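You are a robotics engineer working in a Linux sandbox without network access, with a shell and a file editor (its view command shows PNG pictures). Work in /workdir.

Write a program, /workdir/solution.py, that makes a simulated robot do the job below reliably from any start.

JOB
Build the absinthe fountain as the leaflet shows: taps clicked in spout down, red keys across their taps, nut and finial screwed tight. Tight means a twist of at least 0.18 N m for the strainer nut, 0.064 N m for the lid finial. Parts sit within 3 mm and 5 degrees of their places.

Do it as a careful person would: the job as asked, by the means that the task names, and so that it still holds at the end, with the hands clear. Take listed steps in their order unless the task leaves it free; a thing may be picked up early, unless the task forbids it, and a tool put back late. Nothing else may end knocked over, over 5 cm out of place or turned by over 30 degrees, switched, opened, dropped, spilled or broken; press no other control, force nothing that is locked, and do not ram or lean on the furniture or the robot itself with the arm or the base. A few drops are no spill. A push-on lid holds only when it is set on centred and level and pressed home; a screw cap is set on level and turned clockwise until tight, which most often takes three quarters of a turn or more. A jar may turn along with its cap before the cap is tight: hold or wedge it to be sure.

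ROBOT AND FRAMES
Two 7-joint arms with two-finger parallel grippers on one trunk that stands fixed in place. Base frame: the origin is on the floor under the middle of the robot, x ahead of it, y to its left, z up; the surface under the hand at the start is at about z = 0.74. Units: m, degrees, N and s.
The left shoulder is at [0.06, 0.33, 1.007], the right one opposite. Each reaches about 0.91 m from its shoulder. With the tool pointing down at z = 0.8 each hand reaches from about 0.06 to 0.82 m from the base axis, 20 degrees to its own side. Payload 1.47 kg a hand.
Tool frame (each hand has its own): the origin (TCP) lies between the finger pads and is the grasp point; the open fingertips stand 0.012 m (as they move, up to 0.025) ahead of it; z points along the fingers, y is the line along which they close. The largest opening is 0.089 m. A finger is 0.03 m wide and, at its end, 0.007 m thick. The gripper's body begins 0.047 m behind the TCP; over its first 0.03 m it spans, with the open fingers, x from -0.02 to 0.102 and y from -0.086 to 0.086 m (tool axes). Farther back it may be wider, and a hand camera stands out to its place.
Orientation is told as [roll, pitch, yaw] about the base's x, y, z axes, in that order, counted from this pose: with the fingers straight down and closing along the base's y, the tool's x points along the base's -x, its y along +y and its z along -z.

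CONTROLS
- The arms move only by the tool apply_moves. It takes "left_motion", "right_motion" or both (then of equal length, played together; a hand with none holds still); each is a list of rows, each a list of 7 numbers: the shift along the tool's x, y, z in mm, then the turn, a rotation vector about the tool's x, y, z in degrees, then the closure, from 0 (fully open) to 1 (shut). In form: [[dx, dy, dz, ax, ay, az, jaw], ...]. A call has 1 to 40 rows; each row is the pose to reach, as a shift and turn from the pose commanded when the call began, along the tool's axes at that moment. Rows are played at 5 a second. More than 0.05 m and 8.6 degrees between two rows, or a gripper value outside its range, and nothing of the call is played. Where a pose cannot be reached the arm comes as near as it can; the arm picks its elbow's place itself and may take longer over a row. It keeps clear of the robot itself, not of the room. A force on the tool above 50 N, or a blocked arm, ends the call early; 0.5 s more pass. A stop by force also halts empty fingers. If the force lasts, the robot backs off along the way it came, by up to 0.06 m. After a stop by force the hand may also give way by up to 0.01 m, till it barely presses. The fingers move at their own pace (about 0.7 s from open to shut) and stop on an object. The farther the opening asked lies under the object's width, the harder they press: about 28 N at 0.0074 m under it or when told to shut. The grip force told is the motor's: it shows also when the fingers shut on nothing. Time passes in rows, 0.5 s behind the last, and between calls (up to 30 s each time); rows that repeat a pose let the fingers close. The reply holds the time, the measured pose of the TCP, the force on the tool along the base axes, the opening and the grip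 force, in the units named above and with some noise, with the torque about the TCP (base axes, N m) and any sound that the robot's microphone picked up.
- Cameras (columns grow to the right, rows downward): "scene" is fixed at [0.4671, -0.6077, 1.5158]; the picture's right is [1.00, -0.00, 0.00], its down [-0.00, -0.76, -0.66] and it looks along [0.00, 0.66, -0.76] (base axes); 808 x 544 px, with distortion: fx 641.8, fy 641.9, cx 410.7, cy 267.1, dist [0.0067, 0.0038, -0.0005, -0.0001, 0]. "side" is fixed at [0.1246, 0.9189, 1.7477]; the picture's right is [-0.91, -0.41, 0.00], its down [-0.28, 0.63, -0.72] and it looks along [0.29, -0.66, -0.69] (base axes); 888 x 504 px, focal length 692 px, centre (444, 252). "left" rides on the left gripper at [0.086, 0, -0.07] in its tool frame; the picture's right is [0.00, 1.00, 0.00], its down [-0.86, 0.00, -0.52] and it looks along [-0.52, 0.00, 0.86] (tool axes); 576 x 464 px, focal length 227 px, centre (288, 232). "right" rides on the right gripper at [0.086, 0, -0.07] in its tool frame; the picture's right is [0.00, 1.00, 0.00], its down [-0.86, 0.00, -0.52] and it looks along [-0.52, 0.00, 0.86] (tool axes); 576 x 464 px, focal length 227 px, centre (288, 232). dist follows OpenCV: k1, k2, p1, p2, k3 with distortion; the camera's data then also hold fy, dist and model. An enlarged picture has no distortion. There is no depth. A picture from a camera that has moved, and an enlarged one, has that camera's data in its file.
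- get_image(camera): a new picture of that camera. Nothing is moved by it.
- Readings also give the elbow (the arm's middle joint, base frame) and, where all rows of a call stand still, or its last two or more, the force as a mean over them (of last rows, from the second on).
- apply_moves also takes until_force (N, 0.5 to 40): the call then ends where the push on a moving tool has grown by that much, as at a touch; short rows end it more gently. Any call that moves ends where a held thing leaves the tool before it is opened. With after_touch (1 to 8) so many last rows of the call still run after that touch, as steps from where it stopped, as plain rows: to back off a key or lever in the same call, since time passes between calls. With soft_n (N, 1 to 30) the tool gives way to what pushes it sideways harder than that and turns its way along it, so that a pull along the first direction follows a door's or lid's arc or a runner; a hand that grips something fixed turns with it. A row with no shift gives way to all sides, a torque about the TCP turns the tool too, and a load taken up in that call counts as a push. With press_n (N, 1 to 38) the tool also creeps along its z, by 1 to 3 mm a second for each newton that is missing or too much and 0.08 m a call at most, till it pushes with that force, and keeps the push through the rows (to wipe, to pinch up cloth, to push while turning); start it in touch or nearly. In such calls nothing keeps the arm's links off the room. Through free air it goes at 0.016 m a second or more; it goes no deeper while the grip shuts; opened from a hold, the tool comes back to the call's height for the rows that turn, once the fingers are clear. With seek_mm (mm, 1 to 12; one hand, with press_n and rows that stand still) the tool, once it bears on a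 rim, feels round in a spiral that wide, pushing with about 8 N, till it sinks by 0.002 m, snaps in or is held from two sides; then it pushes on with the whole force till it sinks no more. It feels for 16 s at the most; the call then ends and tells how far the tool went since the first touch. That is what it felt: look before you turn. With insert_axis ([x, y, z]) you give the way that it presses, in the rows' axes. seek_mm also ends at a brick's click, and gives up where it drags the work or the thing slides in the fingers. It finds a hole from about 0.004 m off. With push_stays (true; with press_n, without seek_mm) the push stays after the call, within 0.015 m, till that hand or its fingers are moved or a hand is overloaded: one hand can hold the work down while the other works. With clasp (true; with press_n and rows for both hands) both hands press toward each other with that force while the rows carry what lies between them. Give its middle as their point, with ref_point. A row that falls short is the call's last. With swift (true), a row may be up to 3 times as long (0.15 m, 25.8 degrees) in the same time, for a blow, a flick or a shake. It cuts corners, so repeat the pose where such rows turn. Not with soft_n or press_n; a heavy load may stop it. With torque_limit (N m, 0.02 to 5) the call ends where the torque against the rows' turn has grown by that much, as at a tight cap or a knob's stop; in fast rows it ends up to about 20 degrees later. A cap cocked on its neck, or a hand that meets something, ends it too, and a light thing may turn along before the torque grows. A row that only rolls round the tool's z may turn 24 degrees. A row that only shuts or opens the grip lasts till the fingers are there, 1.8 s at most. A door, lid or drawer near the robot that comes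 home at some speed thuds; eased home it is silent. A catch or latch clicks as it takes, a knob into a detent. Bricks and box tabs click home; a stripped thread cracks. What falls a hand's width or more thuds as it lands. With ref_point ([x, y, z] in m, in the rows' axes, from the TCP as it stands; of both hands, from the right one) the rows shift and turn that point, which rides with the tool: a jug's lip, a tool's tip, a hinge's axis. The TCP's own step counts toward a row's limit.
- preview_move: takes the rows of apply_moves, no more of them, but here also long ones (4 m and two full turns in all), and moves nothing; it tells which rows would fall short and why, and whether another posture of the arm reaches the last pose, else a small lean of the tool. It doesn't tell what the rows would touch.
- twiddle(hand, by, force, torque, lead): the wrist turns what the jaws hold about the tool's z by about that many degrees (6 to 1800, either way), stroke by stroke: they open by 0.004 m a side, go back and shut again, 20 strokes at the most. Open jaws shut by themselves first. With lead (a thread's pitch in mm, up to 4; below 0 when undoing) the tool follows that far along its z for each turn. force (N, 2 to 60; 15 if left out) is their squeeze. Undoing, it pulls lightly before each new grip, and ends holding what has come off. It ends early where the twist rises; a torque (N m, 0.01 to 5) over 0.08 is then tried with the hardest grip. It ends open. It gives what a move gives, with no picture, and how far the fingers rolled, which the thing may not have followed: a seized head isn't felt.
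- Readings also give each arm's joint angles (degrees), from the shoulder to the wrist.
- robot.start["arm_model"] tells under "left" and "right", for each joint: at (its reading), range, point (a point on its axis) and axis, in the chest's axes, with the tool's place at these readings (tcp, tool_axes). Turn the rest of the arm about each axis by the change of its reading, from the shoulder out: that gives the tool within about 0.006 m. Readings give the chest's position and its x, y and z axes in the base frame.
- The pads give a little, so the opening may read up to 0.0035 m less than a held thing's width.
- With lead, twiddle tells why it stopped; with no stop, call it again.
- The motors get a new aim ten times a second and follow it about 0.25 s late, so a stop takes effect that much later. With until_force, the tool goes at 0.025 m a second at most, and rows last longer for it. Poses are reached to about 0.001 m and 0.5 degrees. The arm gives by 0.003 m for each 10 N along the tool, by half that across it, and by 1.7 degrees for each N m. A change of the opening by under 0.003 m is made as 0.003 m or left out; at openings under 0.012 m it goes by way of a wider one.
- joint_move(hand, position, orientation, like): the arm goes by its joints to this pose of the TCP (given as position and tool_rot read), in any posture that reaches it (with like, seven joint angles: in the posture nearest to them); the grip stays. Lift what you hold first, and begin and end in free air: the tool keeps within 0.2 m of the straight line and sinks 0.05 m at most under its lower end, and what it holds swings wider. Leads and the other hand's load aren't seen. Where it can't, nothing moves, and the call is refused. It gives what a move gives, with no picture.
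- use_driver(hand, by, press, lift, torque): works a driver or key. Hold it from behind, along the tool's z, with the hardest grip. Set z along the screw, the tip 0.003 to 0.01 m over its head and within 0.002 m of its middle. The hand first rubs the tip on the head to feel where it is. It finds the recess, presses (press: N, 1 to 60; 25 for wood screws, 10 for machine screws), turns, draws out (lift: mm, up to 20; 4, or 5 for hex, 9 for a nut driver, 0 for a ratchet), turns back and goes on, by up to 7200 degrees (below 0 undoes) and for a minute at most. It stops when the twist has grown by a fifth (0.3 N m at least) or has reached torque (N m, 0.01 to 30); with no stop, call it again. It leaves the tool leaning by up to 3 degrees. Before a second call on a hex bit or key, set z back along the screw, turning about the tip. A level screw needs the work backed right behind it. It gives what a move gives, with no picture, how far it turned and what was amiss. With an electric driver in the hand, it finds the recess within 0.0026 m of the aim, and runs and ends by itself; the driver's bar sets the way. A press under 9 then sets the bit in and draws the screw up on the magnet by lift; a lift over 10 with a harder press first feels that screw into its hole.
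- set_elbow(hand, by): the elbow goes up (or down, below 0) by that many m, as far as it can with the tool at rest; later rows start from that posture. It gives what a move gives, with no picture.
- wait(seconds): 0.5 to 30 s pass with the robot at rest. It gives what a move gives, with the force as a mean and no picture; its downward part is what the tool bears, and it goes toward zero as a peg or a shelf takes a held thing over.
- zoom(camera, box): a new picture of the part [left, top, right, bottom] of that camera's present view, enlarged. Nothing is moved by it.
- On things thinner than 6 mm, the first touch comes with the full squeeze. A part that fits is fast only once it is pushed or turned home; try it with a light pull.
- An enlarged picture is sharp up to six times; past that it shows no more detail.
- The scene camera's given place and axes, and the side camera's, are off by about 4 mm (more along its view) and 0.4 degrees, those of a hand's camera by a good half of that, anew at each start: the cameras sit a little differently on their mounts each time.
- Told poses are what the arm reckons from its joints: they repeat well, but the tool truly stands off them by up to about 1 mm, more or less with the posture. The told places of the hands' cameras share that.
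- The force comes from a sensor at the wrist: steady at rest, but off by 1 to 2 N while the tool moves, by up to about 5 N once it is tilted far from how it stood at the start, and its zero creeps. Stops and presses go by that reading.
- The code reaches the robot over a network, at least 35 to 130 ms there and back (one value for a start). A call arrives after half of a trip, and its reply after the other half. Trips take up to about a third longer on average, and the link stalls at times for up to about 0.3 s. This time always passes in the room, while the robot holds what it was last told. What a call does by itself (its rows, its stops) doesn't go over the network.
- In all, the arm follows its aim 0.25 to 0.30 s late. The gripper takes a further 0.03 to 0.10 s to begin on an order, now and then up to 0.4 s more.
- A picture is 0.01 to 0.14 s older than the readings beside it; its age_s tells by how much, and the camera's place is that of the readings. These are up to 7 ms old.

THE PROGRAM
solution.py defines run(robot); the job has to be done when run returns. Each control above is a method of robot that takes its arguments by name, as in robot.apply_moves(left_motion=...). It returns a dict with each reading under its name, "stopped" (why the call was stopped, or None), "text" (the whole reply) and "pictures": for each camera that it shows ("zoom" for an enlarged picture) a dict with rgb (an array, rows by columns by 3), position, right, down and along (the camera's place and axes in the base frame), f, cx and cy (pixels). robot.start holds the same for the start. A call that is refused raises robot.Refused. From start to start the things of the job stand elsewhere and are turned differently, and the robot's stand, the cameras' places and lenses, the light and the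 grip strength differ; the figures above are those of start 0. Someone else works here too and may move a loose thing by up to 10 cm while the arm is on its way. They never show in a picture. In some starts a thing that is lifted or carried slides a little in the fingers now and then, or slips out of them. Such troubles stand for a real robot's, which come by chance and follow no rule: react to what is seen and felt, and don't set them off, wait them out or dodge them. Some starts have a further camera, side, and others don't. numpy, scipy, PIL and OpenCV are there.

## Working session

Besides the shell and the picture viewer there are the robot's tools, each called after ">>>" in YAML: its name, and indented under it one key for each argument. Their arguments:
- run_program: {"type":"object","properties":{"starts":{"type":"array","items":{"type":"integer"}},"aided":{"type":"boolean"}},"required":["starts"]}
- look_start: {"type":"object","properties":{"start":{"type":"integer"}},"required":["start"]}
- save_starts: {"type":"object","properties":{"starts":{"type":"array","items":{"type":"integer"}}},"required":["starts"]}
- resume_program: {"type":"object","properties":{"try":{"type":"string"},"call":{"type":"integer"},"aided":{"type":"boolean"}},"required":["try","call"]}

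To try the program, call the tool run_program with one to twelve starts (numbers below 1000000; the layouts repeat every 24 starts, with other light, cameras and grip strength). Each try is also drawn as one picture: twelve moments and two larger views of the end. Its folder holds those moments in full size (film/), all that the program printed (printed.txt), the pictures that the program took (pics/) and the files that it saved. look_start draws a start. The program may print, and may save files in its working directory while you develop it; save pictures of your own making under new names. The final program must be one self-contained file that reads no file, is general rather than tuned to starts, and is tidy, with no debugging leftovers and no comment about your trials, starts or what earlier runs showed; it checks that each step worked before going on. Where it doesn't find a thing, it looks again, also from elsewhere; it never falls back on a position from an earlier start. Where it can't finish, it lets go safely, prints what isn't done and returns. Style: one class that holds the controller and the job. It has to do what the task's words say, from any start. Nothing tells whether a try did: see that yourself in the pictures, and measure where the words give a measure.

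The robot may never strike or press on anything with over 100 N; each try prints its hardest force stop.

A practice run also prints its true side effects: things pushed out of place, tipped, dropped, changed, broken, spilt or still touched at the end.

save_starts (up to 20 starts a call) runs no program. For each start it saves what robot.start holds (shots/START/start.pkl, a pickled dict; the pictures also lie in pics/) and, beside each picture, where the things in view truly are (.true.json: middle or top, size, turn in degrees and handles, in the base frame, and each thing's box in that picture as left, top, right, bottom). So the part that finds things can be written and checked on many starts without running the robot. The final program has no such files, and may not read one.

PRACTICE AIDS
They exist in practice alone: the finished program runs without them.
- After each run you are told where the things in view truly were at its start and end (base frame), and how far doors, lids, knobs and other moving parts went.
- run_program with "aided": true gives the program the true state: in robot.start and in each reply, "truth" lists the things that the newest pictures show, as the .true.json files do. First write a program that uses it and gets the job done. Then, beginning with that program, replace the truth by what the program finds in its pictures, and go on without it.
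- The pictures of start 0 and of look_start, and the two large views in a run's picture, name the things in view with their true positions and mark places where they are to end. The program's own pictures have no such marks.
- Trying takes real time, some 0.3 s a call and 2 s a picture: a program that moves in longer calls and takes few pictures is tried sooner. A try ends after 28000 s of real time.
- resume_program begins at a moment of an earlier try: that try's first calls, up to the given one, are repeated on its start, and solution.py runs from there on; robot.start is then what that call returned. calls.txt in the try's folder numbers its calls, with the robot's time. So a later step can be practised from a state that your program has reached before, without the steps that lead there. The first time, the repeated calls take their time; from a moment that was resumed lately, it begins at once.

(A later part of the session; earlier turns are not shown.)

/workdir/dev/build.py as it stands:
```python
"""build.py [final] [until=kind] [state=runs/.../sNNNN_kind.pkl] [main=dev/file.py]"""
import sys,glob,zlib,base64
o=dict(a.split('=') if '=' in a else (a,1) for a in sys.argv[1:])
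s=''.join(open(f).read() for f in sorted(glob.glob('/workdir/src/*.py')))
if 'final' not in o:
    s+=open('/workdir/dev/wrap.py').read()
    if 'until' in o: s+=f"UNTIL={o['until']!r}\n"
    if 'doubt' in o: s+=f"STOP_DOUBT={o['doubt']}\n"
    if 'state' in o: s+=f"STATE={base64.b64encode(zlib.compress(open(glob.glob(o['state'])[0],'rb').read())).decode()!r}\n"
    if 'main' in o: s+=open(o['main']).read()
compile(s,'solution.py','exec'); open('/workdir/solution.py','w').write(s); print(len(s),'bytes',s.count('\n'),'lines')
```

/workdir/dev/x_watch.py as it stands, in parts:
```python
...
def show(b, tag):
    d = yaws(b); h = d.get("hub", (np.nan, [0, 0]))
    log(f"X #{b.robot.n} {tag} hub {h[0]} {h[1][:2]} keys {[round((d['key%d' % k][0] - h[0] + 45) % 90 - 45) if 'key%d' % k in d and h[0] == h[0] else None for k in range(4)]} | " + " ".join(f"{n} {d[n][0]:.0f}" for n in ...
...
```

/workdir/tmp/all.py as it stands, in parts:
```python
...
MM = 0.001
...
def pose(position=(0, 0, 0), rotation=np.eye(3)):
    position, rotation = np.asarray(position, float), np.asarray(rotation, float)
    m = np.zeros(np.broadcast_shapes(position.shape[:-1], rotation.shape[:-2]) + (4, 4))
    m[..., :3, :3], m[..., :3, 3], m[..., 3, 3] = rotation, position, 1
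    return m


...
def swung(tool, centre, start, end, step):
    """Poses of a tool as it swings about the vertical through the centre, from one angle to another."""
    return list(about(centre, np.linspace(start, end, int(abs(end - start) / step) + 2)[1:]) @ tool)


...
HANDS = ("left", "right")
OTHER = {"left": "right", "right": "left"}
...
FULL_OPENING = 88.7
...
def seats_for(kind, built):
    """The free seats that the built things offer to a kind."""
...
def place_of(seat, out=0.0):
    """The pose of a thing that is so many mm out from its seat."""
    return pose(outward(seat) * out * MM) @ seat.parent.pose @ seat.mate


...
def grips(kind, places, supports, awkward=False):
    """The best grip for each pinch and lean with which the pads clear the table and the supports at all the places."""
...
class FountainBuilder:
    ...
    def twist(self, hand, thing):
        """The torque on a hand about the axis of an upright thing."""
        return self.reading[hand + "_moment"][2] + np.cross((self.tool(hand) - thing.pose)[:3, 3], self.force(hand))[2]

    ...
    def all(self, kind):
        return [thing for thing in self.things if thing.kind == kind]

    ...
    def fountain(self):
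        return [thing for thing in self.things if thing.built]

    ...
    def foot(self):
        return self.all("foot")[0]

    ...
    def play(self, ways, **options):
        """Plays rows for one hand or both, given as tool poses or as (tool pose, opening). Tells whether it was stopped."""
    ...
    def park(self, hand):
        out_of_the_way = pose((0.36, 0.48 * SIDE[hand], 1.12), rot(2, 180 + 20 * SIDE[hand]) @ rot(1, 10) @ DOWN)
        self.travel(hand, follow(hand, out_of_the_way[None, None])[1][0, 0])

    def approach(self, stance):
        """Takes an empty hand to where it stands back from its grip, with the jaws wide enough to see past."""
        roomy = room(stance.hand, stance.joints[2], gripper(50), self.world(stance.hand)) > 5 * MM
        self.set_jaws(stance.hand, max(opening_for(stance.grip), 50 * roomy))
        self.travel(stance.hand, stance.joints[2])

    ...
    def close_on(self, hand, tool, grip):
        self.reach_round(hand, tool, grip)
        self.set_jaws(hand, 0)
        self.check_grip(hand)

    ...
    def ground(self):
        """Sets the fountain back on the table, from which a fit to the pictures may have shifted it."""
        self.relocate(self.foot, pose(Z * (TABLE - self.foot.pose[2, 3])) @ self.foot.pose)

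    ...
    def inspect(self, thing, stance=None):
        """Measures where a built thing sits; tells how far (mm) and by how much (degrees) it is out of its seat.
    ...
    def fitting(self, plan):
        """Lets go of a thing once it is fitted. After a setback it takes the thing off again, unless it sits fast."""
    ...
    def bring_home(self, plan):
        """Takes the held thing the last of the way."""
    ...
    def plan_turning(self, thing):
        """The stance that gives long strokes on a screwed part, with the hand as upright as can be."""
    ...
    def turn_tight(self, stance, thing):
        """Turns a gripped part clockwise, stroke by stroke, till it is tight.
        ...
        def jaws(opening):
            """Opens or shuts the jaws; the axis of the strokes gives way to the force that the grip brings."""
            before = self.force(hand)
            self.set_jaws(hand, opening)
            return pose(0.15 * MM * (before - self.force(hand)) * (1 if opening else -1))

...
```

```bash
cd /workdir; cat > dev/x_home.py <<'EOF'
exec(open_watch) if False else None
def main(b):
    h = "left"; nut = b.all("nut")[0]
    b.aim = {k: b.tool(k) for k in HANDS}; b.jaws[h] = 0; b.jaws["right"] = FULL_OPENING; b.ground()
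    seat = seats_for("nut", b.fountain())[0]
    at = pose(b.foot.pose[:3, 3] + Z * 199 * MM, place_of(seat)[:3, :3])
    hold = b.held[h] = Record(thing=nut, offset=np.linalg.inv(b.tool(h)) @ at); nut.pose = at
    b.grips[h] = Record(tool=np.linalg.inv(hold.offset), width=25.6, spare=14, cost=0)
    plan = Record(thing=nut, seat=seat, put=Record(hand=h, index=0))
    with b.fitting(plan):
        b.bring_home(plan)
    stance = b.plan_turning(nut)
    planned = place_of(nut.seat)[:3, 3]
    b.approach(stance); b.inspect(nut, stance); b.park(OTHER[stance.hand]); h = stance.hand
    b.close_on(h, pose(nut.pose[:3, 3] - planned) @ stance.tool, stance.grip)
    b.turn_tight(stance, nut)
    tool, c = b.aim[h], nut.pose[:3, 3]
    for rnd in range(6):
        for step, opt in ((22, {"swift": True}), (8.4, {}), (14, {"swift": True})):
            b.play({h: swung(tool, c, 0, 100, 8.4)}); z = b.twist(h, nut)
            show(b, "loose")
            b.play({h: swung(tool, c, 100, 0, step)}, **opt); t = b.twist(h, nut) - z
            show(b, f"HOME {step} twist {t:.2f} later {b.twist(h, nut) - z:.2f}")
EOF
sed -i 1d dev/x_home.py; (sed '/^def main/,$d' dev/x_watch.py; cat dev/x_home.py) > tmp/x.py; python3 dev/build.py state=runs/061_start18/s1006_nut.pkl main=tmp/x.py
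```

```text
201742 bytes 2489 lines
```

>>> resume_program:
  try: "061_start18"
  call: 1059
  aided: true

```text
start 18: the program ran to its end; ended at 2196 s after 179 calls; force stops 0; side effects: af nut is still touched; picture: runs/071_start18/film.png
truly, at the start (base frame, m): stem sleeve middle [0.492, -0.14, 0.79], turned -115.0 degrees; tap hub middle [0.501, -0.051, 0.755], turned -145.0 degrees; tap key middle [0.774, 0.01, 0.756], turned -145.0 degrees; tap key middle [0.787, 0.051, 0.756], turned -80.0 degrees; tap key middle [0.382, -0.017, 0.756], turned -30.0 degrees; tap key middle [0.446, -0.199, 0.756], turned 62.0 degrees; bowl seal middle [0.665, -0.105, 0.744], turned 21.0 degrees; fountain bowl middle [0.719, 0.284, 0.782], turned 160.0 degrees; fountain lid middle [0.56, 0.257, 0.765], turned 98.0 degrees; drip tap middle [0.415, 0.269, 0.761], turned -81.0 degrees; drip tap middle [0.424, 0.218, 0.761], turned -81.0 degrees; drip tap middle [0.432, 0.166, 0.761], turned -81.0 degrees; drip tap middle [0.44, 0.115, 0.761], turned -81.0 degrees; strainer nut middle [0.511, -0.227, 0.752], turned 51.0 degrees; lid finial middle [0.574, -0.107, 0.751], turned -142.0 degrees; tap holder middle [0.434, 0.193, 0.748], turned -81.0 degrees
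truly, at the end (base frame, m): stem sleeve middle [0.62, 0.09, 0.83], turned -103.0 degrees; tap hub middle [0.62, 0.09, 0.895], turned 88.0 degrees; tap key middle [0.618, 0.018, 0.906], turned 137.0 degrees; tap key middle [0.623, 0.161, 0.906], turned 8.0 degrees; tap key middle [0.528, 0.014, 0.747], turned -47.0 degrees; tap key middle [0.657, -0.02, 0.747], turned -57.0 degrees; fountain bowl middle [0.621, 0.09, 0.961], turned 99.0 degrees; fountain lid middle [0.56, 0.257, 0.765], turned 98.0 degrees; drip tap middle [0.561, 0.092, 0.889], turned -92.0 degrees; drip tap middle [0.618, 0.03, 0.889], turned -2.0 degrees; drip tap middle [0.622, 0.149, 0.889], turned 178.0 degrees; drip tap middle [0.68, 0.087, 0.889], turned 88.0 degrees; strainer nut middle [0.62, 0.09, 0.957], turned -42.0 degrees; lid finial middle [0.574, -0.107, 0.751], turned -142.0 degrees; fountain foot middle [0.62, 0.09, 0.837], turned -92.0 degrees; tap holder middle [0.434, 0.193, 0.748], turned -81.0 degrees
2097 s: the nut is tight at 0.30 N m
calls 1146 real 1003 cpu 14
```

```bash
cd /workdir; grep "^X" runs/071_start18/log.txt | cut -c1-160 | tail -42; tail -30 runs/071_start18/log.txt | grep "^#" | cut -c1-220
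```

```text
X #1015 start_thread hub 90.0 [0.62, 0.09] keys [1, 2, -1, -2] | foot -90 sleeve -100 bowl 101 nut -60
X #1033 pre-turn_tight hub 90.0 [0.62, 0.09] keys [1, 2, -1, -2] | foot -90 sleeve -100 bowl 101 nut -60
X #1110 turn_tight hub 90.0 [0.62, 0.09] keys [1, 1, -1, -2] | foot -90 sleeve -100 bowl 101 nut -56
X #1111 loose hub 90.0 [0.62, 0.09] keys [1, 2, -1, -2] | foot -90 sleeve -100 bowl 101 nut 34
X #1112 HOME 22 twist 0.35 later 0.35 hub 90.0 [0.62, 0.09] keys [1, 1, -1, -2] | foot -90 sleeve -100 bowl 101 nut -53
X #1113 loose hub 90.0 [0.62, 0.09] keys [1, 2, -1, -2] | foot -90 sleeve -100 bowl 101 nut 37
X #1114 HOME 8.4 twist 0.36 later 0.36 hub 90.0 [0.62, 0.09] keys [1, 1, -1, -2] | foot -90 sleeve -101 bowl 101 nut -53
X #1115 loose hub 90.0 [0.62, 0.09] keys [1, 1, -1, -2] | foot -90 sleeve -100 bowl 101 nut 37
X #1116 HOME 14 twist 0.41 later 0.41 hub 89.0 [0.62, 0.09] keys [3, 9, 0, -3] | foot -90 sleeve -101 bowl 101 nut -56
X #1117 loose hub 90.0 [0.62, 0.09] keys [None, 9, 2, -25] | foot -91 sleeve -101 bowl 102 nut 38
X #1118 HOME 22 twist 0.35 later 0.35 hub 89.0 [0.62, 0.09] keys [None, 10, 3, -24] | foot -91 sleeve -102 bowl 102 nut -56
X #1119 loose hub 90.0 [0.62, 0.09] keys [None, 9, 2, -25] | foot -91 sleeve -102 bowl 102 nut 35
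X #1120 HOME 8.4 twist 0.27 later 0.27 hub 89.0 [0.62, 0.09] keys [None, 11, None, -25] | foot -91 sleeve -102 bowl 101 nut -58
X #1121 loose hub 89.0 [0.62, 0.09] keys [None, 11, None, -25] | foot -91 sleeve -102 bowl 101 nut 39
X #1122 HOME 14 twist 0.26 later 0.26 hub 89.0 [0.62, 0.09] keys [None, 11, None, -25] | foot -91 sleeve -102 bowl 101 nut -61
X #1123 loose hub 89.0 [0.62, 0.09] keys [None, 11, None, -25] | foot -91 sleeve -102 bowl 101 nut 39
X #1124 HOME 22 twist 0.31 later 0.31 hub 89.0 [0.62, 0.09] keys [None, 11, None, -25] | foot -91 sleeve -102 bowl 101 nut -60
X #1125 loose hub 89.0 [0.62, 0.09] keys [None, 11, None, -25] | foot -91 sleeve -102 bowl 101 nut 39
X #1126 HOME 8.4 twist 0.33 later 0.33 hub 89.0 [0.62, 0.09] keys [None, 11, None, -25] | foot -91 sleeve -102 bowl 101 nut -61
X #1127 loose hub 89.0 [0.62, 0.09] keys [None, 11, None, -25] | foot -91 sleeve -102 bowl 101 nut 39
X #1128 HOME 14 twist 0.18 later 0.18 hub 88.0 [0.62, 0.09] keys [None, 9, None, -34] | foot -92 sleeve -103 bowl 99 nut -53
X #1129 loose hub 88.0 [0.62, 0.09] keys [None, 17, None, -42] | foot -92 sleeve -103 bowl 99 nut 52
X #1130 HOME 22 twist 0.15 later 0.15 hub 88.0 [0.62, 0.09] keys [None, 16, None, -42] | foot -92 sleeve -103 bowl 99 nut -47
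X #1131 loose hub 88.0 [0.62, 0.09] keys [None, 16, None, -42] | foot -92 sleeve -103 bowl 99 nut 52
X #1132 HOME 8.4 twist 0.13 later 0.13 hub 88.0 [0.62, 0.09] keys [None, 16, None, -42] | foot -92 sleeve -103 bowl 99 nut -47
X #1133 loose hub 88.0 [0.62, 0.09] keys [None, 16, None, -42] | foot -92 sleeve -103 bowl 99 nut 53
X #1134 HOME 14 twist 0.13 later 0.13 hub 88.0 [0.62, 0.09] keys [None, 16, None, -42] | foot -92 sleeve -103 bowl 99 nut -47
X #1135 loose hub 88.0 [0.62, 0.09] keys [None, 16, None, -42] | foot -92 sleeve -103 bowl 99 nut 53
X #1136 HOME 22 twist 0.14 later 0.14 hub 88.0 [0.62, 0.09] keys [None, 16, None, -42] | foot -92 sleeve -103 bowl 99 nut -47
X #1137 loose hub 88.0 [0.62, 0.09] keys [None, 16, None, -42] | foot -92 sleeve -103 bowl 99 nut 53
X #1138 HOME 8.4 twist 0.13 later 0.13 hub 88.0 [0.62, 0.09] keys [None, 16, None, -42] | foot -92 sleeve -103 bowl 99 nut -47
X #1139 loose hub 88.0 [0.62, 0.09] keys [None, 11, None, -41] | foot -92 sleeve -103 bowl 99 nut 57
X #1140 HOME 14 twist 0.11 later 0.11 hub 88.0 [0.62, 0.09] keys [None, 11, None, -41] | foot -92 sleeve -103 bowl 99 nut -43
X #1141 loose hub 88.0 [0.62, 0.09] keys [None, 11, None, -41] | foot -92 sleeve -103 bowl 99 nut 57
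X #1142 HOME 22 twist 0.09 later 0.09 hub 88.0 [0.62, 0.09] keys [None, 11, None, -41] | foot -92 sleeve -103 bowl 99 nut -43
X #1143 loose hub 88.0 [0.62, 0.09] keys [None, 11, None, -41] | foot -92 sleeve -103 bowl 99 nut 57
X #1144 HOME 8.4 twist 0.11 later 0.11 hub 88.0 [0.62, 0.09] keys [None, 10, None, -41] | foot -92 sleeve -103 bowl 99 nut -42
X #1145 loose hub 88.0 [0.62, 0.09] keys [None, 11, None, -41] | foot -92 sleeve -103 bowl 99 nut 57
X #1146 HOME 14 twist 0.10 later 0.10 hub 88.0 [0.62, 0.09] keys [None, 10, None, -41] | foot -92 sleeve -103 bowl 99 nut -42
#1139 2176.8 apply [(12,[0.0,0.0,0.0,-0.0,0.0,-100.0,1.0])]  l p=[619.8,88.9,997.2] r=[-0.1,-0.1,-87.2] F=[0.6,-2.8,3.0] M=[-0.16,0.05,-0.06] w=25.5  
#1140 2179.2 apply [(8,[0.0,-0.0,0.0,-0.0,0.0,100.0,1.0])] {'swift': True} l p=[618.9,90.0,996.7] r=[-0.1,-0.3,173.3] F=[-3.2,0.3,3.8] M=[-0.18,-0.08,0.05] w=25.5  
#1141 2182.2 apply [(12,[0.0,0.0,0.0,-0.0,0.0,-100.0,1.0])]  l p=[619.8,89.3,997.2] r=[-0.1,-0.1,-87.0] F=[-0.7,-1.6,3.1] M=[-0.17,0.01,-0.05] w=25.5  
#1142 2183.9 apply [(5,[0.0,-0.0,0.0,-0.0,0.0,100.0,1.0])] {'swift': True} l p=[618.9,90.1,996.7] r=[-0.1,-0.2,173.6] F=[-3.1,0.5,4.0] M=[-0.2,-0.05,0.04] w=25.5  
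#1143 2187.0 apply [(12,[0.0,0.0,0.0,-0.0,0.0,-100.0,1.0])]  l p=[619.9,89.0,997.2] r=[-0.1,-0.2,-86.9] F=[-1.2,-1.7,3.4] M=[-0.16,-0.04,-0.06] w=25.5  
#1144 2190.1 apply [(12,[0.0,-0.0,0.0,-0.0,0.0,100.0,1.0])]  l p=[619.0,90.0,996.9] r=[-0.1,-0.2,173.6] F=[-3.0,0.0,4.1] M=[-0.12,-0.04,0.05] w=25.5  
#1145 2193.2 apply [(12,[0.0,0.0,0.0,-0.0,0.0,-100.0,1.0])]  l p=[619.9,89.2,997.2] r=[-0.1,-0.2,-86.9] F=[-0.8,-2.2,3.4] M=[-0.07,0.01,-0.06] w=25.5  
#1146 2195.5 apply [(8,[0.0,-0.0,0.0,-0.0,0.0,100.0,1.0])] {'swift': True} l p=[619.0,90.2,996.9] r=[0.0,-0.2,173.5] F=[-2.9,0.3,4.0] M=[-0.15,-0.01,0.04] w=25.5  
```

```bash
cd /workdir; for f in $(grep -l "the nut is tight" runs/*/log.txt); do n=$(grep -n -m1 "the nut is tight" $f | cut -d: -f1); echo "${f:5:-8} $(head -$n $f | grep '^   twist' | tail -4 | awk '{printf "%s@%s ", $2, $4}') | $(sed -n "$((n-2))p" $f | grep -o "{.*}") $(sed -n ${n}p $f | grep -o 'at .*') | keys $(tail -n +$n $f | grep -E '^== .*the key (sits|is off)' | head -4 | grep -oE '[0-9.]+ degrees' | cut -d' ' -f1 | tr '\n' ' ')"; done
```

```text
043_start8 0.221@ 0.226@ 0.217@ 0.226@  |  at 0.226 N m | keys 
051_start8 0.048@1920 0.050@2040 0.240@2135 0.289@2196  |  at 0.27 N m | keys 5.2 1.5 3.7 7.0 
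052_start0 -0.000@1830 -0.040@1950 0.011@2070 0.415@2135  | {'swift': True} at 0.42 N m | keys 6.2 0.5 1.6 5.4 
052_start2 -0.017@1950 0.015@2070 0.225@2135 0.294@2196  | {'swift': True} at 0.27 N m | keys 0.6 1.9 2.6 2.9 
052_start3 -0.042@1950 0.008@2070 0.191@2135 0.270@2196  | {'swift': True} at 0.29 N m | keys 3.0 2.3 1.7 1.8 
052_start5 0.009@1830 -0.011@1950 -0.011@2070 0.279@2135  | {'swift': True} at 0.27 N m | keys 3.6 1.6 1.8 2.7 
053_start8 0.039@1800 -0.001@1920 0.019@2040 0.270@2135  | {'swift': True} at 0.25 N m | keys 
054_start1 -0.049@1830 -0.051@1950 -0.031@2070 0.309@2135  | {'swift': True} at 0.33 N m | keys 5.8 5.5 4.7 5.3 
054_start6 -0.063@2070 0.149@2135 0.213@2196 0.283@2214  | {'swift': True} at 0.30 N m | keys 11.9 1.4 33.3 17.7 
054_start7 -0.021@1950 -0.001@2070 0.113@2135 0.302@2196  | {'swift': True} at 0.32 N m | keys 4.0 3.6 
055_start1 -0.061@1830 -0.021@1950 -0.041@2070 0.229@2135  |  at 0.25 N m | keys 
056_start10 0.005@1950 0.011@2070 0.144@2100 0.296@2202  | {'swift': True} at 0.29 N m | keys 0.2 0.2 0.0 0.7 
056_start11 0.009@1845 0.015@1965 -0.087@2085 0.293@2100  | {'swift': True} at 0.27 N m | keys 18.0 2.2 0.3 2.8 
056_start12 -0.000@1830 0.020@1950 0.058@2070 0.307@2100  | {'swift': True} at 0.31 N m | keys 12.6 0.3 8.2 3.4 
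056_start9 -0.076@1830 -0.025@1950 -0.040@2070 0.289@2100  | {'swift': True} at 0.34 N m | keys 1.5 0.3 1.0 0.5 
057_start13 -0.030@1830 -0.009@1950 0.063@2070 0.283@2100  | {'swift': True} at 0.28 N m | keys 0.2 3.0 2.0 2.0 
057_start28 -0.009@1830 -0.011@1950 -0.002@2070 0.352@2100  | {'swift': True} at 0.36 N m | keys 0.9 0.3 0.5 0.2 
057_start30 -0.064@1830 -0.032@1950 -0.061@2070 0.217@2100  | {'swift': True} at 0.26 N m | keys 1.2 0.4 0.1 0.2 
057_start31 0.071@1830 0.067@1950 0.034@2070 0.436@2100  | {'swift': True} at 0.40 N m | keys 0.3 0.7 0.2 0.6 
057_start36 -0.026@1845 0.020@1965 -0.045@2085 0.303@2100  | {'swift': True} at 0.31 N m | keys 0.9 0.4 0.9 0.4 
058_start26 -0.067@1830 -0.068@1950 0.000@2070 0.296@2100  | {'swift': True} at 0.34 N m | keys 1.7 1.2 2.3 0.3 
058_start35 -0.020@1830 0.005@1950 -0.026@2070 0.278@2100  | {'swift': True} at 0.30 N m | keys 3.7 0.4 0.6 0.2 
058_start37 -0.020@1830 0.019@1950 0.020@2070 0.260@2100  | {'swift': True} at 0.26 N m | keys 8.8 0.5 3.3 0.3 
058_start54 -0.035@1830 -0.013@1950 -0.021@2070 0.349@2100  | {'swift': True} at 0.37 N m | keys 1.0 2.2 0.5 0.3 
058_start60 -0.052@1830 -0.044@1950 -0.031@2070 0.229@2100  | {'swift': True} at 0.26 N m | keys 1.1 0.5 1.2 1.8 
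061_start15 -0.007@1830 -0.033@1950 0.033@2070 0.263@2100  | {'swift': True} at 0.25 N m | keys 1.6 0.4 0.2 0.3 
061_start16 -0.013@1830 -0.039@1950 0.029@2070 0.289@2100  | {'swift': True} at 0.30 N m | keys 7.0 0.8 2.2 0.7 
061_start17 0.051@1830 0.000@1950 0.050@2070 0.390@2100  | {'swift': True} at 0.37 N m | keys 1.1 0.5 0.3 0.4 
061_start18 -0.020@1830 -0.050@1950 -0.040@2070 0.380@2100  | {'swift': True} at 0.40 N m | keys 9.1 0.4 5.7 1.0 
068_start18 -0.050@1830 0.010@1950 -0.010@2070 0.290@2100  | {'swift': True} at 0.31 N m | keys 1.5 1.2 1.3 1.0 
069_start20 -0.000@1830 -0.011@1950 -0.010@2070 0.350@2100  | {'swift': True} at 0.35 N m | keys 0.5 1.3 0.6 1.8 
069_start21 0.020@1830 0.030@1950 0.020@2070 0.290@2100  | {'swift': True} at 0.26 N m | keys 4.6 0.5 3.1 1.2 
069_start22 -0.070@1830 -0.070@1950 -0.050@2070 0.190@2100  | {'swift': True} at 0.24 N m | keys 0.1 0.7 0.6 0.5 
069_start38 0.074@1950 0.000@2070 0.224@2100 0.362@2202  | {'swift': True} at 0.33 N m | keys 2.9 0.1 0.1 8.0 
069_start43 -0.008@1790 0.023@1900 -0.009@2010 0.346@2110  | {'swift': True} at 0.36 N m | keys 1.7 0.6 1.3 0.2 
071_start18 -0.041@1950 -0.021@2070 0.220@2100 0.281@2202  | {'swift': True} at 0.30 N m | keys 
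```

```bash
cd /workdir; ls runs | sed -n '/^04[0-9]/p;/^05[01]/p' | tr '\n' ' '; for r in 043_start8 044_start8 045_start8 046_start8 047_start8 048_start8 049_start8 050_start8; do echo "== $r"; [ -f runs/$r/log.txt ] && (grep -E "twist|^X" runs/$r/log.txt | tail -14 | cut -c1-170; head -c 600 runs/$r/printed.txt); done 2>&1 | head -130
```

```text
040_start1 040_start4 041_start1 041_start4 042_start1 042_start11 042_start6 042_start8 043_start1 043_start11 043_start6 043_start8 044_start8 045_start8 046_start8 047_start8 048_start8 049_start8 050_start8 051_start8 == 043_start8
   twist 0.144
   twist 0.139
   twist 0.121
   twist 0.162
   twist 0.159
   twist 0.195
   twist 0.213
   twist 0.224
   twist 0.183
   twist 0.184
   twist 0.221
   twist 0.226
   twist 0.217
   twist 0.226
225 s: the sleeve is in place
342 s: the hub is in place
488 s: the tap is in place
617 s: the tap is in place
776 s: the tap is in place
819 s: joint_move was refused: it found no way there; nothing moved
962 s: joint_move was refused: it found no way there; nothing moved
1212 s: the tap is in place
1289 s: the key is in place
1419 s: the key can't be lined up
1479 s: the key sits 1.1 mm and 4.8 degrees out of its place
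1669 s: the key is in place
1759 s: the key sits 3.1 mm and 3.0 degrees out of its place
1945 s: the key is in place
2024 s: the key sits 5.3 mm and 0.5 degrees out of its pla== 044_start8

    ~~~~~~~~~~~^^^^^^^^^^^^^^^^^^^^^^^^^^^^^^^^^^^^^^^^^^^^^^^^^^^^^^^^^^^^^^^^^^^^^^
AttributeError: Can't get local object 'main.<locals>.command'

calls 1258 real 2024 cpu 2
== 045_start8
   twist 0.036
   twist 0.008
   twist 0.063
   twist 0.069
   twist 0.077
   twist 0.094
   twist 0.126
   twist 0.113
   twist 0.148
   twist 0.138
   twist 0.177
   twist 0.148
   twist 0.156
   twist 0.145
calls 1441 real 831 cpu 18
== 046_start8
X fast hand 8 M [0.16, 0.03, -0.14] F [1.9, -0.3, -0.5] {sleeve:[17],hub:[28],key:[33,36,119],seal:[11],bowl:[-139],nut:[49],foot:[-62]}
X    undo hand -66 M [0.01, 0.05, -0.27] F [3.7, 1.2, -0.7] {sleeve:[20],hub:[32],key:[36,39,123],seal:[14],bowl:[-136],nut:[53],foot:[-59]}
X press hand 1 M [0.04, 0.07, -0.26] F [-0.2, 0.0, -0.3] {sleeve:[20],hub:[32],key:[36,39,123],seal:[14],bowl:[-136],nut:[51],foot:[-59]}
X    undo hand -64 M [-0.06, 0.07, -0.26] F [2.2, 1.5, -0.7] {sleeve:[20],hub:[32],key:[36,39,123],seal:[15],bowl:[-135],nut:[52],foot:[-59]}
X swift hand 1 M [0.08, -0.01, -0.28] F [2.3, 0.0, -1.2] {sleeve:[21],hub:[32],key:[37,40,123],seal:[15],bowl:[-134],nut:[52],foot:[-59]}
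X    undo hand -63 M [-0.07, -0.05, -0.29] F [2.3, 4.7, 0.3] {sleeve:[30],hub:[41],key:[46,49],seal:[24],bowl:[-125],nut:[62],foot:[-50]}
X slow hand 43 M [0.08, 0.02, -0.26] F [0.5, 0.5, -1.0] {sleeve:[-11],hub:[0],key:[4,8,91],seal:[-17],bowl:[-166],nut:[21],foot:[-91]}
X    undo hand -94 M [0.13, 0.16, -0.1] F [-7.4, -0.4, 0.9] {sleeve:[8],hub:[20],key:[25,28,111],seal:[3],bowl:[-146],nut:[43],foot:[-71]}
X fast hand 10 M [-0.04, 0.1, -0.36] F [-0.5, 1.8, -0.6] {sleeve:[5],hub:[17],key:[22,25,108],seal:[0],bowl:[-149],nut:[40],foot:[-74]}
X    undo hand -75 M [0.01, -0.08, -0.07] F [6.0, -0.1, -0.5] {sleeve:[74],hub:[86],key:[91,95],seal:[69],bowl:[-80],nut:[114],foot:[-6]}
X press hand 4 M [0.05, -0.01, -0.33] F [-0.3, 0.4, -0.1] {sleeve:[74],hub:[86],key:[91,95],seal:[69],bowl:[-80],nut:[110],foot:[-6]}
X    undo hand -5 M [-0.12, 0.14, -0.22] F [4.6, 4.0, -0.7] {sleeve:[77],hub:[89],key:[94,98,-179],seal:[73],bowl:[-77],nut:[114],foot:[-3]}
X swift hand 0 M [0.07, 0.11, -0.18] F [-1.4, 0.7, -0.2] {sleeve:[78],hub:[90],key:[94,98,-179],seal:[73],bowl:[-76],nut:[116],foot:[-2]}
X    undo hand -5 M [-0.11, 0.04, -0.23] F [5.0, 1.0, -0.5] {sleeve:[79],hub:[91],key:[96,100,-177],seal:[75],bowl:[-75],nut:[118],foot:[-1]}
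calls 1360 real 665 cpu 12
== 047_start8
X press3 at -20 nut 94 foot [-86] Mz 0.07 F [-1.4,4.8,-5.3] hub [5] bowl [-156] keys [16]
X press3 at -30 nut 84 foot [-87] Mz 0.07 F [-2.2,4.3,-5.7] hub [4] bowl [-157] keys [15]
X    undo at -41 nut 84 foot [-87] Mz -0.07 F [8.0,-4.1,10.1] hub [4] bowl [-157] keys [21]
X    undo at -10 nut 114 foot [-87] Mz -0.05 F [9.4,-1.8,11.0] hub [5] bowl [-157] keys [21]
X    undo at -45 nut 130 foot [-87] Mz -0.01 F [8.2,0.2,4.5] hub [5] bowl [-157] keys [20]
X press8 at 20 nut 145 foot [-87] Mz 0.1 F [-5.5,6.3,8.3] hub [5] bowl [-154] keys [21]
X press8 at 10 nut 135 foot [-86] Mz 0.07 F [-4.5,6.1,4.8] hub [6] bowl [-153] keys [22]
X press8 at 0 nut 125 foot [-85] Mz 0.08 F [-4.0,6.2,4.6] hub [7] bowl [-152] keys [22]
X press8 at -10 nut 114 foot [-85] Mz 0.06 F [-2.8,6.9,5.0] hub [7] bowl [-152] keys [22]
X press8 at -20 nut 104 foot [-85] Mz 0.07 F [-3.3,7.0,4.8] hub [6] bowl [-153] keys [22]
X press8 at -30 nut 94 foot [-85] Mz 0.06 F [-3.5,7.0,5.0] hub [6] bowl [-153] keys [22]
X    undo at -40 nut 74 foot [-85] Mz -0.06 F [7.2,-1.8,7.1] hub [6] bowl [-153] keys [28]
X    undo at -10 nut 104 foot [-85] Mz -0.05 F [9.2,-0.8,10.7] hub [7] bowl [-152] keys [29]
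X    undo at -45 nut 116 foot [-85] Mz -0.02 F [7.3,-1.0,3.2] hub [7] bowl [-152] keys [28]
calls 1367 real 619 cpu 14
== 048_start8
X     at -19 nut 37 foot [-96] M [-0.03,0.03,0.33] F [-0.5,-0.9,-0.5] hub [-7] bowl [-174] keys [8,94] [ 3.2 -3.4  2.8]
X undo at -30 nut 57 foot [-96] M [-0.03,0.07,-0.03] F [0.9,0.0,-0.4] hub [-7] bowl [-174] keys [8,95] [ 3.1 -3.4  2.7]
X go at 40 nut 70 foot [-96] M [0.05,0.07,0.06] F [1.2,0.0,-0.5] hub [-7] bowl [-174] keys [8,95] [ 3.2 -2.8  3.1]
X     at 32 nut 62 foot [-96] M [-0.01,0.05,0.07] F [0.7,0.3,-0.8] hub [-7] bowl [-174] keys [8,95] [ 3.3 -2.8  3.1]
X     at 24 nut 54 foot [-96] M [0.03,0.08,0.16] F [0.0,0.0,-0.8] hub [-7] bowl [-174] keys [8,94] [ 3.3 -2.9  3. ]
X     at 16 nut 52 foot [-93] M [0.01,-0.01,0.19] F [-3.2,0.6,-0.6] hub [2] bowl [-171] keys None [ 2.8 -2.8  3. ]
X     at 8 nut 68 foot [-94] M [0.08,0.08,0.05] F [-3.4,1.2,0.4] hub [0] bowl [-173] keys None [ 2.3 -2.7  3.2]
X     at 0 nut 61 foot [-94] M [0.08,0.03,0.04] F [-2.9,0.9,0.2] hub [0] bowl [-173] keys None [ 1.9 -2.6  3.3]
X     at -8 nut 53 foot [-94] M [0.01,0.09,0.14] F [-0.1,-0.2,-0.7] hub [0] bowl [-173] keys None [ 1.8 -2.7  3.2]
X     at -16 nut 54 foot [-95] M [0.01,0.06,0.16] F [0.5,-0.4,-0.1] hub [-1] bowl [-172] keys None [ 1.9 -2.8  3.3]
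X     at -24 nut 69 foot [-95] M [-0.09,0.07,0.04] F [-0.2,0.7,0.9] hub [-2] bowl [-173] keys None [ 1.9 -2.7  3.5]
X     at -32 nut 62 foot [-95] M [0.16,-0.11,0.06] F [-1.3,0.0,1.7] hub [-5] bowl [-175] keys None [ 1.7 -2.8  3.8]
X     at -40 nut 54 foot [-95] M [-0.01,0.07,0.11] F [0.4,-0.5,0.2] hub [-5] bowl [-175] keys None [ 1.8 -2.9  3.9]
X     at -48 nut 51 foot [-95] M [0.02,-0.05,0.14] F [-3.5,2.9,1.2] hub [-5] bowl [-176] keys None [ 1.2 -2.5  4.2]
calls 1361 real 581 cpu 15
== 049_start8
X     open at -30 rel 35 foot -92 M 0.02 F [0.0,0.3,-0.6] hub [-3] bowl [-172] keys [2,7,80] z 0.957 0.961 0.895
X     undo at 30 rel 116 foot -92 M -0.02 F [-3.8,1.6,3.9] hub [-3] bowl [-172] keys [2,7,80] z 0.957 0.961 0.895
X pre at 70 rel 116 foot -92 M 0.03 F [-0.1,-1.5,-0.9] hub [-3] bowl [-172] keys [2,7,80] z 0.957 0.961 0.895
X PASS 24 38 at -8 rel 42 foot -92 M 0.31 F [-0.1,-0.9,-0.4] hub [-3] bowl [-172] keys [2,7,80] z 0.957 0.961 0.895
X     open at -8 rel 42 foot -92 M 0.03 F [-0.3,0.0,-0.6] hub [-4] bowl [-172] keys [2,7,80] z 0.957 0.961 0.895
X     undo at 23 rel 114 foot -92 M -0.00 F [-2.1,1.5,4.6] hub [-3] bowl [-172] keys [2,7,80] z 0.957 0.961 0.895
X pre at 70 rel 114 foot -92 M 0.03 F [0.7,0.2,-0.5] hub [-3] bowl [-172] keys [2,7,80] z 0.957 0.961 0.895
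X PASS 16 38 at -6 rel 44 foot -92 M 0.17 F [0.8,-0.1,-0.8] hub [-4] bowl [-173] keys [2,7,80] z 0.957 0.961 0.895
X     open at -6 rel 44 foot -92 M 0.02 F [0.1,0.2,-0.8] hub [-4] bowl [-173] keys [2,7,80] z 0.957 0.961 0.895
X     undo at 21 rel 115 foot -92 M -0.00 F [-2.0,0.1,2.8] hub [-4] bowl [-173] keys [2,7,80] z 0.957 0.961 0.895
X pre at 70 rel 115 foot -92 M 0.04 F [-1.1,0.8,-0.9] hub [-4] bowl [-173] keys [2,7,80] z 0.957 0.961 0.895
X PASS 8.5 38 at -7 rel 43 foot -92 M 0.15 F [-0.2,0.7,-0.8] hub [-4] bowl [-173] keys [2,7,79] z 0.957 0.961 0.895
X     open at -7 rel 43 foot -92 M 0.02 F [-0.1,0.3,-0.7] hub [-4] bowl [-173] keys [2,7,79] z 0.957 0.961 0.895
X     undo at 22 rel 115 foot -92 M -0.02 F [-1.6,0.7,3.1] hub [-4] bowl [-173] keys [2,7,79] z 0.957 0.961 0.895
calls 1396 real 834 cpu 15
== 050_start8
X STOP 0.1 True at 57 rel 40 foot -92 M -0.13 F [0.3,0.9,0.4] hub [-7] bowl [-176] keys [-24,4,93] z 0.957 0.961 0.895
X     push at 33 rel 19 foot -92 M 0.36 F [1.4,-0.6,1.6] hub [-7] bowl [-176] keys [-24,4,93] z 0.957 0.961 0.895
X     open at 33 rel 18 foot -92 M 0.01 F [0.2,0.4,-0.5] hub [-7] bowl [-176] keys [-24,4,93] z 0.957 0.961 0.895
X     undo at 47 rel 115 foot -92 M -0.00 F [-1.7,1.2,2.9] hub [-7] bowl [-176] keys [-24,4,93] z 0.957 0.961 0.895
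X pre at 70 rel 115 foot -92 M 0.03 F [-1.6,1.3,-0.4] hub [-7] bowl [-176] keys [-24,4,93] z 0.957 0.961 0.895
X STOP 0.22 True at -1 rel 43 foot -92 M -0.17 F [0.9,1.1,-0.9] hub [-7] bowl [-176] keys [-24,4,93] z 0.957 0.961 0.895
X     push at -25 rel 30 foot -92 M 0.42 F [-0.1,2.6,-0.8] hub [-7] bowl [-176] keys [-24,4,93] z 0.957 0.961 0.895
X     open at -25 rel 30 foot -92 M 0.02 F [0.2,0.2,-0.6] hub [-7] bowl [-176] keys [-24,4,93] z 0.957 0.961 0.895
X     undo at 35 rel 115 foot -92 M -0.02 F [-1.3,1.3,5.0] hub [-7] bowl [-176] keys [-24,4,93] z 0.957 0.961 0.895
X pre at 70 rel 115 foot -92 M 0.03 F [-0.1,-0.1,-0.6] hub [-7] bowl [-176] keys [-24,4,93] z 0.957 0.961 0.895
X STOP 0.3 True at -14 rel 37 foot -92 M -0.16 F [0.2,1.1,-0.9] hub [-7] bowl [-177] keys [-24,4,93] z 0.957 0.961 0.895
X     push at -38 rel 25 foot -92 M 0.32 F [0.3,0.0,-0.2] hub [-7] bowl [-177] keys [-24,4,93] z 0.957 0.961 0.895
X     open at -38 rel 25 foot -92 M 0.02 F [0.2,0.1,-0.5] hub [-7] bowl [-177] keys [-24,4,93] z 0.957 0.961 0.895
X     undo at 40 rel 115 foot -92 M 0.02 F [-1.7,1.1,4.7] hub [-7] bowl [-177] keys [-24,4,93] z 0.957 0.961 0.895
```

```bash
cd /workdir; cat dev/t10.py | head -30; ls runs/069_start*/s*_lid.pkl runs/061_start*/s*_lid.pkl runs/058*/s*_lid.pkl; cat src/g_looking.py
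```

```text
from lib import *
import copy,time
def mk(f):
    st=loadp(glob.glob('/workdir/runs/'+f+'*')[0])[1]
    b=FountainBuilder.__new__(FountainBuilder); b.__dict__.update(st); b.reading={}; b.doubt=0
    for h in HANDS:
        q=follow(h,pose((0.36, 0.48 * SIDE[h], 1.12), rot(2, 180 + 20 * SIDE[h]) @ rot(1, 10) @ DOWN)[None,None])[1][0,0]
        b.reading[h+'_joint angles']=q; b.reading[h+'_grip_width']=0.0887
    return b
lean=lambda T: round(angle(T[:3,2],-Z))
if __name__=='__main__':
  for f in sys.argv[1:]:
    b=mk(f); t=time.time(); c=b.foot.pose[:3,3]
    try:
        left=90; o=''
        while left:
            P=next(filter(None,(b.plan_sweep(s) for s in range(left,0,-30))),None)
            if not P: o+='NONE'; break
            p,v=P.push,P.pivot; o+=f'[{P.sweep} push {p.hand} lean {lean(p.tool)} at {heading(p.tool[:3,3]-c):.0f}; pivot {lean(v.tool)} {P.ahead}]'; left-=P.sweep
            b.relocate(b.foot,about(c,4-P.sweep)@b.foot.pose)
    except Setback as e: o=str(e)
    print(f,c.round(2),o,f'{time.time()-t:.0f}s',[(round(heading(k.pose[:3,3]-c)),len(b.any_seatings(k,[k.seat]))) for k in b.all('key')],flush=True)
runs/058_start26/s1060_lid.pkl
runs/058_start35/s1139_lid.pkl
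runs/058_start37/s1052_lid.pkl
runs/058_start54/s1075_lid.pkl
runs/058_start60/s1036_lid.pkl
runs/061_start15/s1083_lid.pkl
runs/061_start16/s1074_lid.pkl
runs/061_start17/s1172_lid.pkl
runs/061_start18/s1181_lid.pkl
runs/069_start20/s1139_lid.pkl
runs/069_start21/s1289_lid.pkl
runs/069_start22/s0987_lid.pkl
runs/069_start38/s1043_lid.pkl
runs/069_start43/s1262_lid.pkl

    # ------------------------------------------------------------ looking

    def picture(self, hand, points=None):
        """A view from a hand's camera: all that it sees, or enlarged on the points."""
        self.rest()
        lens = self.lenses[hand]
        size = np.array(lens["rgb"].shape[1::-1], float)
        camera = self.tool(hand) @ self.cameras.get(hand, CAMERA)
        centre, half = size / 2, size / 2
        if points is not None:
            seen = apply(np.linalg.inv(camera), points)
            pixels = seen[:, :2] / np.maximum(seen[:, 2:], 0.02) * lens["f"] + (lens["cx"], lens["cy"])
            half = half * np.clip(((np.ptp(pixels, axis=0) + 24) / size).max(), 1 / 6, 1)
            centre = np.clip((pixels.min(0) + pixels.max(0)) / 2, half, size - half)
        frame = np.clip(np.r_[centre - half, centre + half], 0, np.r_[size, size])
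        picture = self.robot.zoom(camera=hand, box=frame.tolist())["pictures"]["zoom"]
        other = OTHER[hand]
        hands = join(moved(self.tool(hand), gripper(self.opening(hand))[:14]), moved(self.tool(other), gripper(self.opening(other))))
        view = make_view(picture, camera, hands)
        view.hands = hands
        return view

    def screens(self, others, seen):
        """The solids of the other things that may hide those to be seen. Only what lies in the bowl is looked at through it."""
        solids = solids_of(*others)
        return opaque(solids) if any(thing and thing.kind in ("bowl", "nut") for thing in seen) else solids

    def measure(self, views, things, bodies):
        """Fits the bodies of these things to the views, in which the other things may hide them."""
        others = self.screens([thing for thing in self.things if not any(thing is own for own in things)], things)
        for view in views:
            view.blockers = join(view.hands, others)
        wider = [Record(**{**vars(body), "freedom": 3 * body.freedom}) for body in bodies]
        fit(views, bodies, 1.5 * MM)
        if min(body.quality for body in bodies) < 0.5:
            fit(views, wider, 1.5 * MM)
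            if sum(wide.quality - body.quality for wide, body in zip(wider, bodies)) > 0.08:
                for body, wide in zip(bodies, wider):
                    vars(body).update(vars(wide))

    def calibrate(self, hand):
        """Finds where the camera sits on the hand, from how it sees the open pads."""
        tool, skin = self.tool(hand), surface(pads(FULL_OPENING))
        views = [self.picture(hand, apply(tool, skin[skin[:, 1] * side > 0])) for side in (-1, 1)]
        for view in views:
            view.camera, view.eye, view.blockers = CAMERA, CAMERA[:3, 3], NOTHING
        body = make_body(pads(FULL_OPENING), np.eye(4), 2.5, 0)
        fit(views, [body], 0)
        self.cameras[hand] = np.linalg.inv(body.pose) @ CAMERA if body.quality > 0.45 else CAMERA

    def aim_camera(self, hand, centre, directions, costs, distances, world):
        """Takes the camera to the best place from which it sees the centre from one of the directions."""
        spans, rolls, tips = np.array(list(product(distances, np.arange(0, 360, 30), (0, 20)))).T
        solids = gripper(FULL_OPENING)
        here = self.joints(hand)

        def from_direction(i):
            d = directions[i]
            facing = pose(centre, rot(2, heading(d)) @ rot(1, angle(d, Z) + 180))
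            tools = facing @ shift(z=-spans / MM) @ turn(2, rolls) @ turn(0, -tips) @ np.linalg.inv(CAMERA)
            strain, joints = follow(hand, tools[:, None])
            strain += costs[i] + 6 * (spans - min(distances)) + tips / 100 + np.abs(joints[:, 0] - here).sum(1) / 1000

            def check(k):
                roomy = room(hand, joints[k, 0], solids, world) > 0.9 * AMPLE
                return Record(cost=strain[k], joints=joints[k, 0], direction=d) if roomy else None

            return cheapest(strain, check, 12)

        for _ in range(3):
            best = cheapest(costs + 0.3, from_direction)
            if not best:
                break
            if self.find_way(hand, best.joints):
                if self.jaws[hand] < FULL_OPENING:
                    self.set_jaws(hand, FULL_OPENING)
                return
            costs = costs + 3 * (angle(directions, best.direction) < 35)
        raise Setback(f"the {hand} camera finds no place to look from")

    def watch(self, hand, marks, other_eye=None, extra=(), steep=False):
        """Takes the camera to where it sees the marks (points, by thing) well, and from another side than the other eye."""
        centre = np.vstack([points for _, points in marks]).mean(0)
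        directions = np.array([rot(2, a) @ rot(1, -e) @ X for a, e in product(range(0, 360, 20), (18, 30, 45, 60, 75))])
        costs = (8 * (1 - directions[:, 2]) if steep else 0.5 * np.abs(directions[:, 2] - 0.5)) + self.doubt * self.random.random(len(directions))
        if other_eye is not None:
            costs += 4 * (1 - np.sin(np.radians(angle(directions, other_eye - centre))))
        other = moved(self.tool(OTHER[hand]), gripper(self.opening(OTHER[hand])))
        for thing, points in marks:
            near = [t for t in self.things if t is not thing and np.linalg.norm(t.pose[:3, 3] - centre) < 0.3]
            blockers = join(other, self.screens(near, [seen for seen, _ in marks]))
            points = self.random.permutation(points)[:40]
            shown = np.array([1 - hidden(blockers, centre + 0.2 * d, points, MM).mean() for d in directions])
            costs += 4 * (1 - shown / (shown.max() + 1e-6))
        self.aim_camera(hand, centre, directions, costs, (0.19, 0.24, 0.3), self.world(hand, extra=extra))

    def overlook(self, hand, spot):
        """A wide view of the table from above the spot."""
        directions = unit(np.array([Z] + list(Z + 0.3 * circle(1, 0, 1))))
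        self.aim_camera(hand, np.r_[spot, TABLE], directions, 0.02 * angle(directions, Z), (0.36, 0.42, 0.48), self.world(hand))
        if hand not in self.cameras:
            self.calibrate(hand)
        view = self.picture(hand)
        view.shares, view.open = classify(view), uncovered(view, view.hands)
        return view

    def survey(self):
        """Looks the table over and finds all that isn't built in yet; looks from further places while something is missing."""
        known = self.fountain()
        views = []
        for attempt in range(3):
            for hand in HANDS:
                self.park(OTHER[hand])
                for spot in ((0.72, 0.22), (0.56, 0.03), (0.46, 0.25)):
                    jitter = self.random.uniform(-0.08, 0.08, 2) * (attempt > 0 or self.doubt > 0)
                    views.append(self.overlook(hand, np.multiply(spot, (1, SIDE[hand])) + jitter))
            self.area = table_top(views)
            self.things = known + recognise(views, self.area, known)
            if not self.things:
                continue
            self.clutter = find_clutter(views, self.area, self.things)
            if all(len(self.all(kind)) == COUNT.get(kind, 1) for kind in SHAPES):
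                break
        self.park(HANDS[-1])
        if not self.all("foot"):
            raise Setback("no foot was found")

    def relocate(self, thing, at):
        """Corrects a thing's pose, and that of everything built together with it."""
        change = at @ np.linalg.inv(thing.pose)
        for other in self.things:
            if other is thing or (thing.built and other.built):
                other.pose = change @ other.pose

    def ground(self):
        """Sets the fountain back on the table, from which a fit to the pictures may have shifted it."""
        self.relocate(self.foot, pose(Z * (TABLE - self.foot.pose[2, 3])) @ self.foot.pose)

    def confirm(self, hand, thing):
        """Takes a close look at a thing on the table before it is picked up."""
        view = self.picture(hand, skin_of(thing))
        bodies = [on_table(make_thing(thing.kind, at), 3, 8) for at in [thing.pose] + thing.rivals]
        for body in bodies:
            self.measure([view], [thing], [body])
        best = max(bodies, key=lambda body: body.seen * (body.quality - 0.3 + 0.04 * (body is bodies[0])))
        if best.quality < 0.4:
            raise Setback(f"the {thing.kind} isn't where it was")
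        turned = turned_key(view, best.pose) if thing.kind == "key" and angle(best.pose[:3, 2], Z) < 10 else None
        thing.pose, thing.rivals = best.pose if turned is None else turned, []
        return best is bodies[0]

    def standing(self, built, at, shifts, turns):
        """Built things, to be fitted as one with their foot at this pose."""
        return make_body(moved(np.linalg.inv(self.foot.pose), solids_of(*built)), at, shifts, (0, 0, turns), pivot=np.zeros(3))

    def carried(self, hand, sunk):
        """What a hand holds, to be fitted: it may have sunk (mm), slid and turned between the pads."""
        hold, axes = self.held[hand], self.tool(hand)[:3, :3]
        at = pose(axes @ (axes[2] * (1, 0, 1)) * -sunk * MM) @ hold.thing.pose
        return make_body(SHAPES[hold.thing.kind], at, (2.5, 0.6, 2.5), (1.5, 4, 2.5), axes,
                         apply(np.linalg.inv(at) @ self.tool(hand), (0, 0, 0.015)))

    def look_round(self, stance, marks, points, sides):
        """Views of the points from a hand's own camera, and from so many sides by the other hand, which stays out of its way."""
        hand = stance.hand
        views = [self.picture(hand, points)]
        for side in range(sides):
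            self.watch(OTHER[hand], marks, views[-1].eye if side == sides - 1 else None, swept(stance))
            views.append(self.picture(OTHER[hand], points))
        return views

    def look_closely(self, marks, points, steep=False):
        """Views of the points from two sides, one by each hand; the first may have to be from above."""
        first = HANDS[int(points[:, 1].mean() > self.foot.pose[1, 3] + 0.04) if steep else 0]
        self.watch(first, marks, steep=steep)
        self.watch(OTHER[first], marks, apply(self.tool(first), CAMERA[:3, 3]))
        return [self.picture(hand, points) for hand in (first, OTHER[first])]

    def read_foot(self):
        """Takes a close look at the top of the stem, to learn where the foot stands and how it is turned."""
        foot = self.foot
        foot.built = True
        top = skin_of(*self.fountain())
        top = top[np.abs(top[:, 2] - TABLE - 0.16) < 0.035]
        views = self.look_closely([(foot, top)], top)
        bodies = [self.standing(self.fountain(), foot.pose @ turn(2, yaw), (2, 2, 0.3), 6) for yaw in range(-30, 60, 15)]
        for body in bodies:
            self.measure(views, self.fountain(), [body])
        best = max(bodies, key=lambda body: body.quality)
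        if best.quality < 0.35:
            raise Setback("the stem isn't seen where it should be")
        self.relocate(foot, best.pose)
        self.ground()

    def read_hold(self, hand, views, parent=None, solids=None):
        """Learns how the thing lies between the pads and, from these solids of it, where its parent stands."""
        hold, fits = self.held[hand], []
        for sunk in (0, 13, 26):
            bodies = [make_body(solids, parent.pose, (1.5, 1.5, 0.6), (0, 0, 2), pivot=np.zeros(3))] if parent else []
            bodies.append(self.carried(hand, sunk))
            self.measure(views, [hold.thing, parent], bodies)
            fits.append(Record(bodies=bodies, cost=0.06 * (sunk > 0) - bodies[-1].quality))
            if bodies[-1].quality > 0.62:
                break
        bodies = min(fits, key=lambda found: found.cost).bodies
        if min(body.quality for body in bodies) < 0.35:
            raise Setback(f"the {hold.thing.kind} isn't seen in the hand as it should be")
        hold.offset, hold.thing.pose = np.linalg.inv(self.tool(hand)) @ bodies[-1].pose, bodies[-1].pose
        if parent:
            self.relocate(parent, bodies[0].pose)

    def inspect(self, thing, stance=None):
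        """Measures where a built thing sits; tells how far (mm) and by how much (degrees) it is out of its seat.

        With a stance, that hand looks from where it is.
        """
        key = thing.kind == "key"
        others = [other for other in self.fountain() if other is not thing and (not key or other.kind in ("sleeve", "hub", "tap"))]
        skin, rest = skin_of(thing), skin_of(*others)
        marks, points = [(thing, skin)], np.vstack([skin, rest[cKDTree(skin).query(rest)[0] < 35 * MM]])
        views = self.look_round(stance, marks, points, 1 + (self.doubt > 0)) if stance else self.look_closely(marks, points, key)
        at = turned_key(views[0], pose(thing.pose[:3, 3], place_of(thing.seat)[:3, :3])) if key else thing.pose
        fixed = self.standing(others, self.foot.pose, (1.5, 1.5, 0.5), 1)
        seated = make_body(SHAPES[thing.kind], thing.pose if at is None else at, 1.5, (0.5, 0.5, 0) if key else (1, 1, 3))
        self.measure(views, others + [thing], [fixed, seated])
        if at is None or min(fixed.quality, seated.quality) < 0.3:
            thing.built = fixed.quality < 0.3 or not (self.doubt or (at is None and seated.quality < 0.4))
            raise Setback(f"the {thing.kind} isn't seen in its place")
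        self.relocate(self.foot, fixed.pose)
        differences = [difference(place, seated.pose) for place in place_of(thing.seat) @ SYMMETRY[thing.kind]]
        thing.index = np.argmin([np.linalg.norm(r) for _, r in differences])
        thing.pose, (d, r) = seated.pose, differences[thing.index]
        self.ground()
        if len(differences) > 4:
            r = r[:2]
        return np.linalg.norm(d) / MM, np.linalg.norm(r)
```

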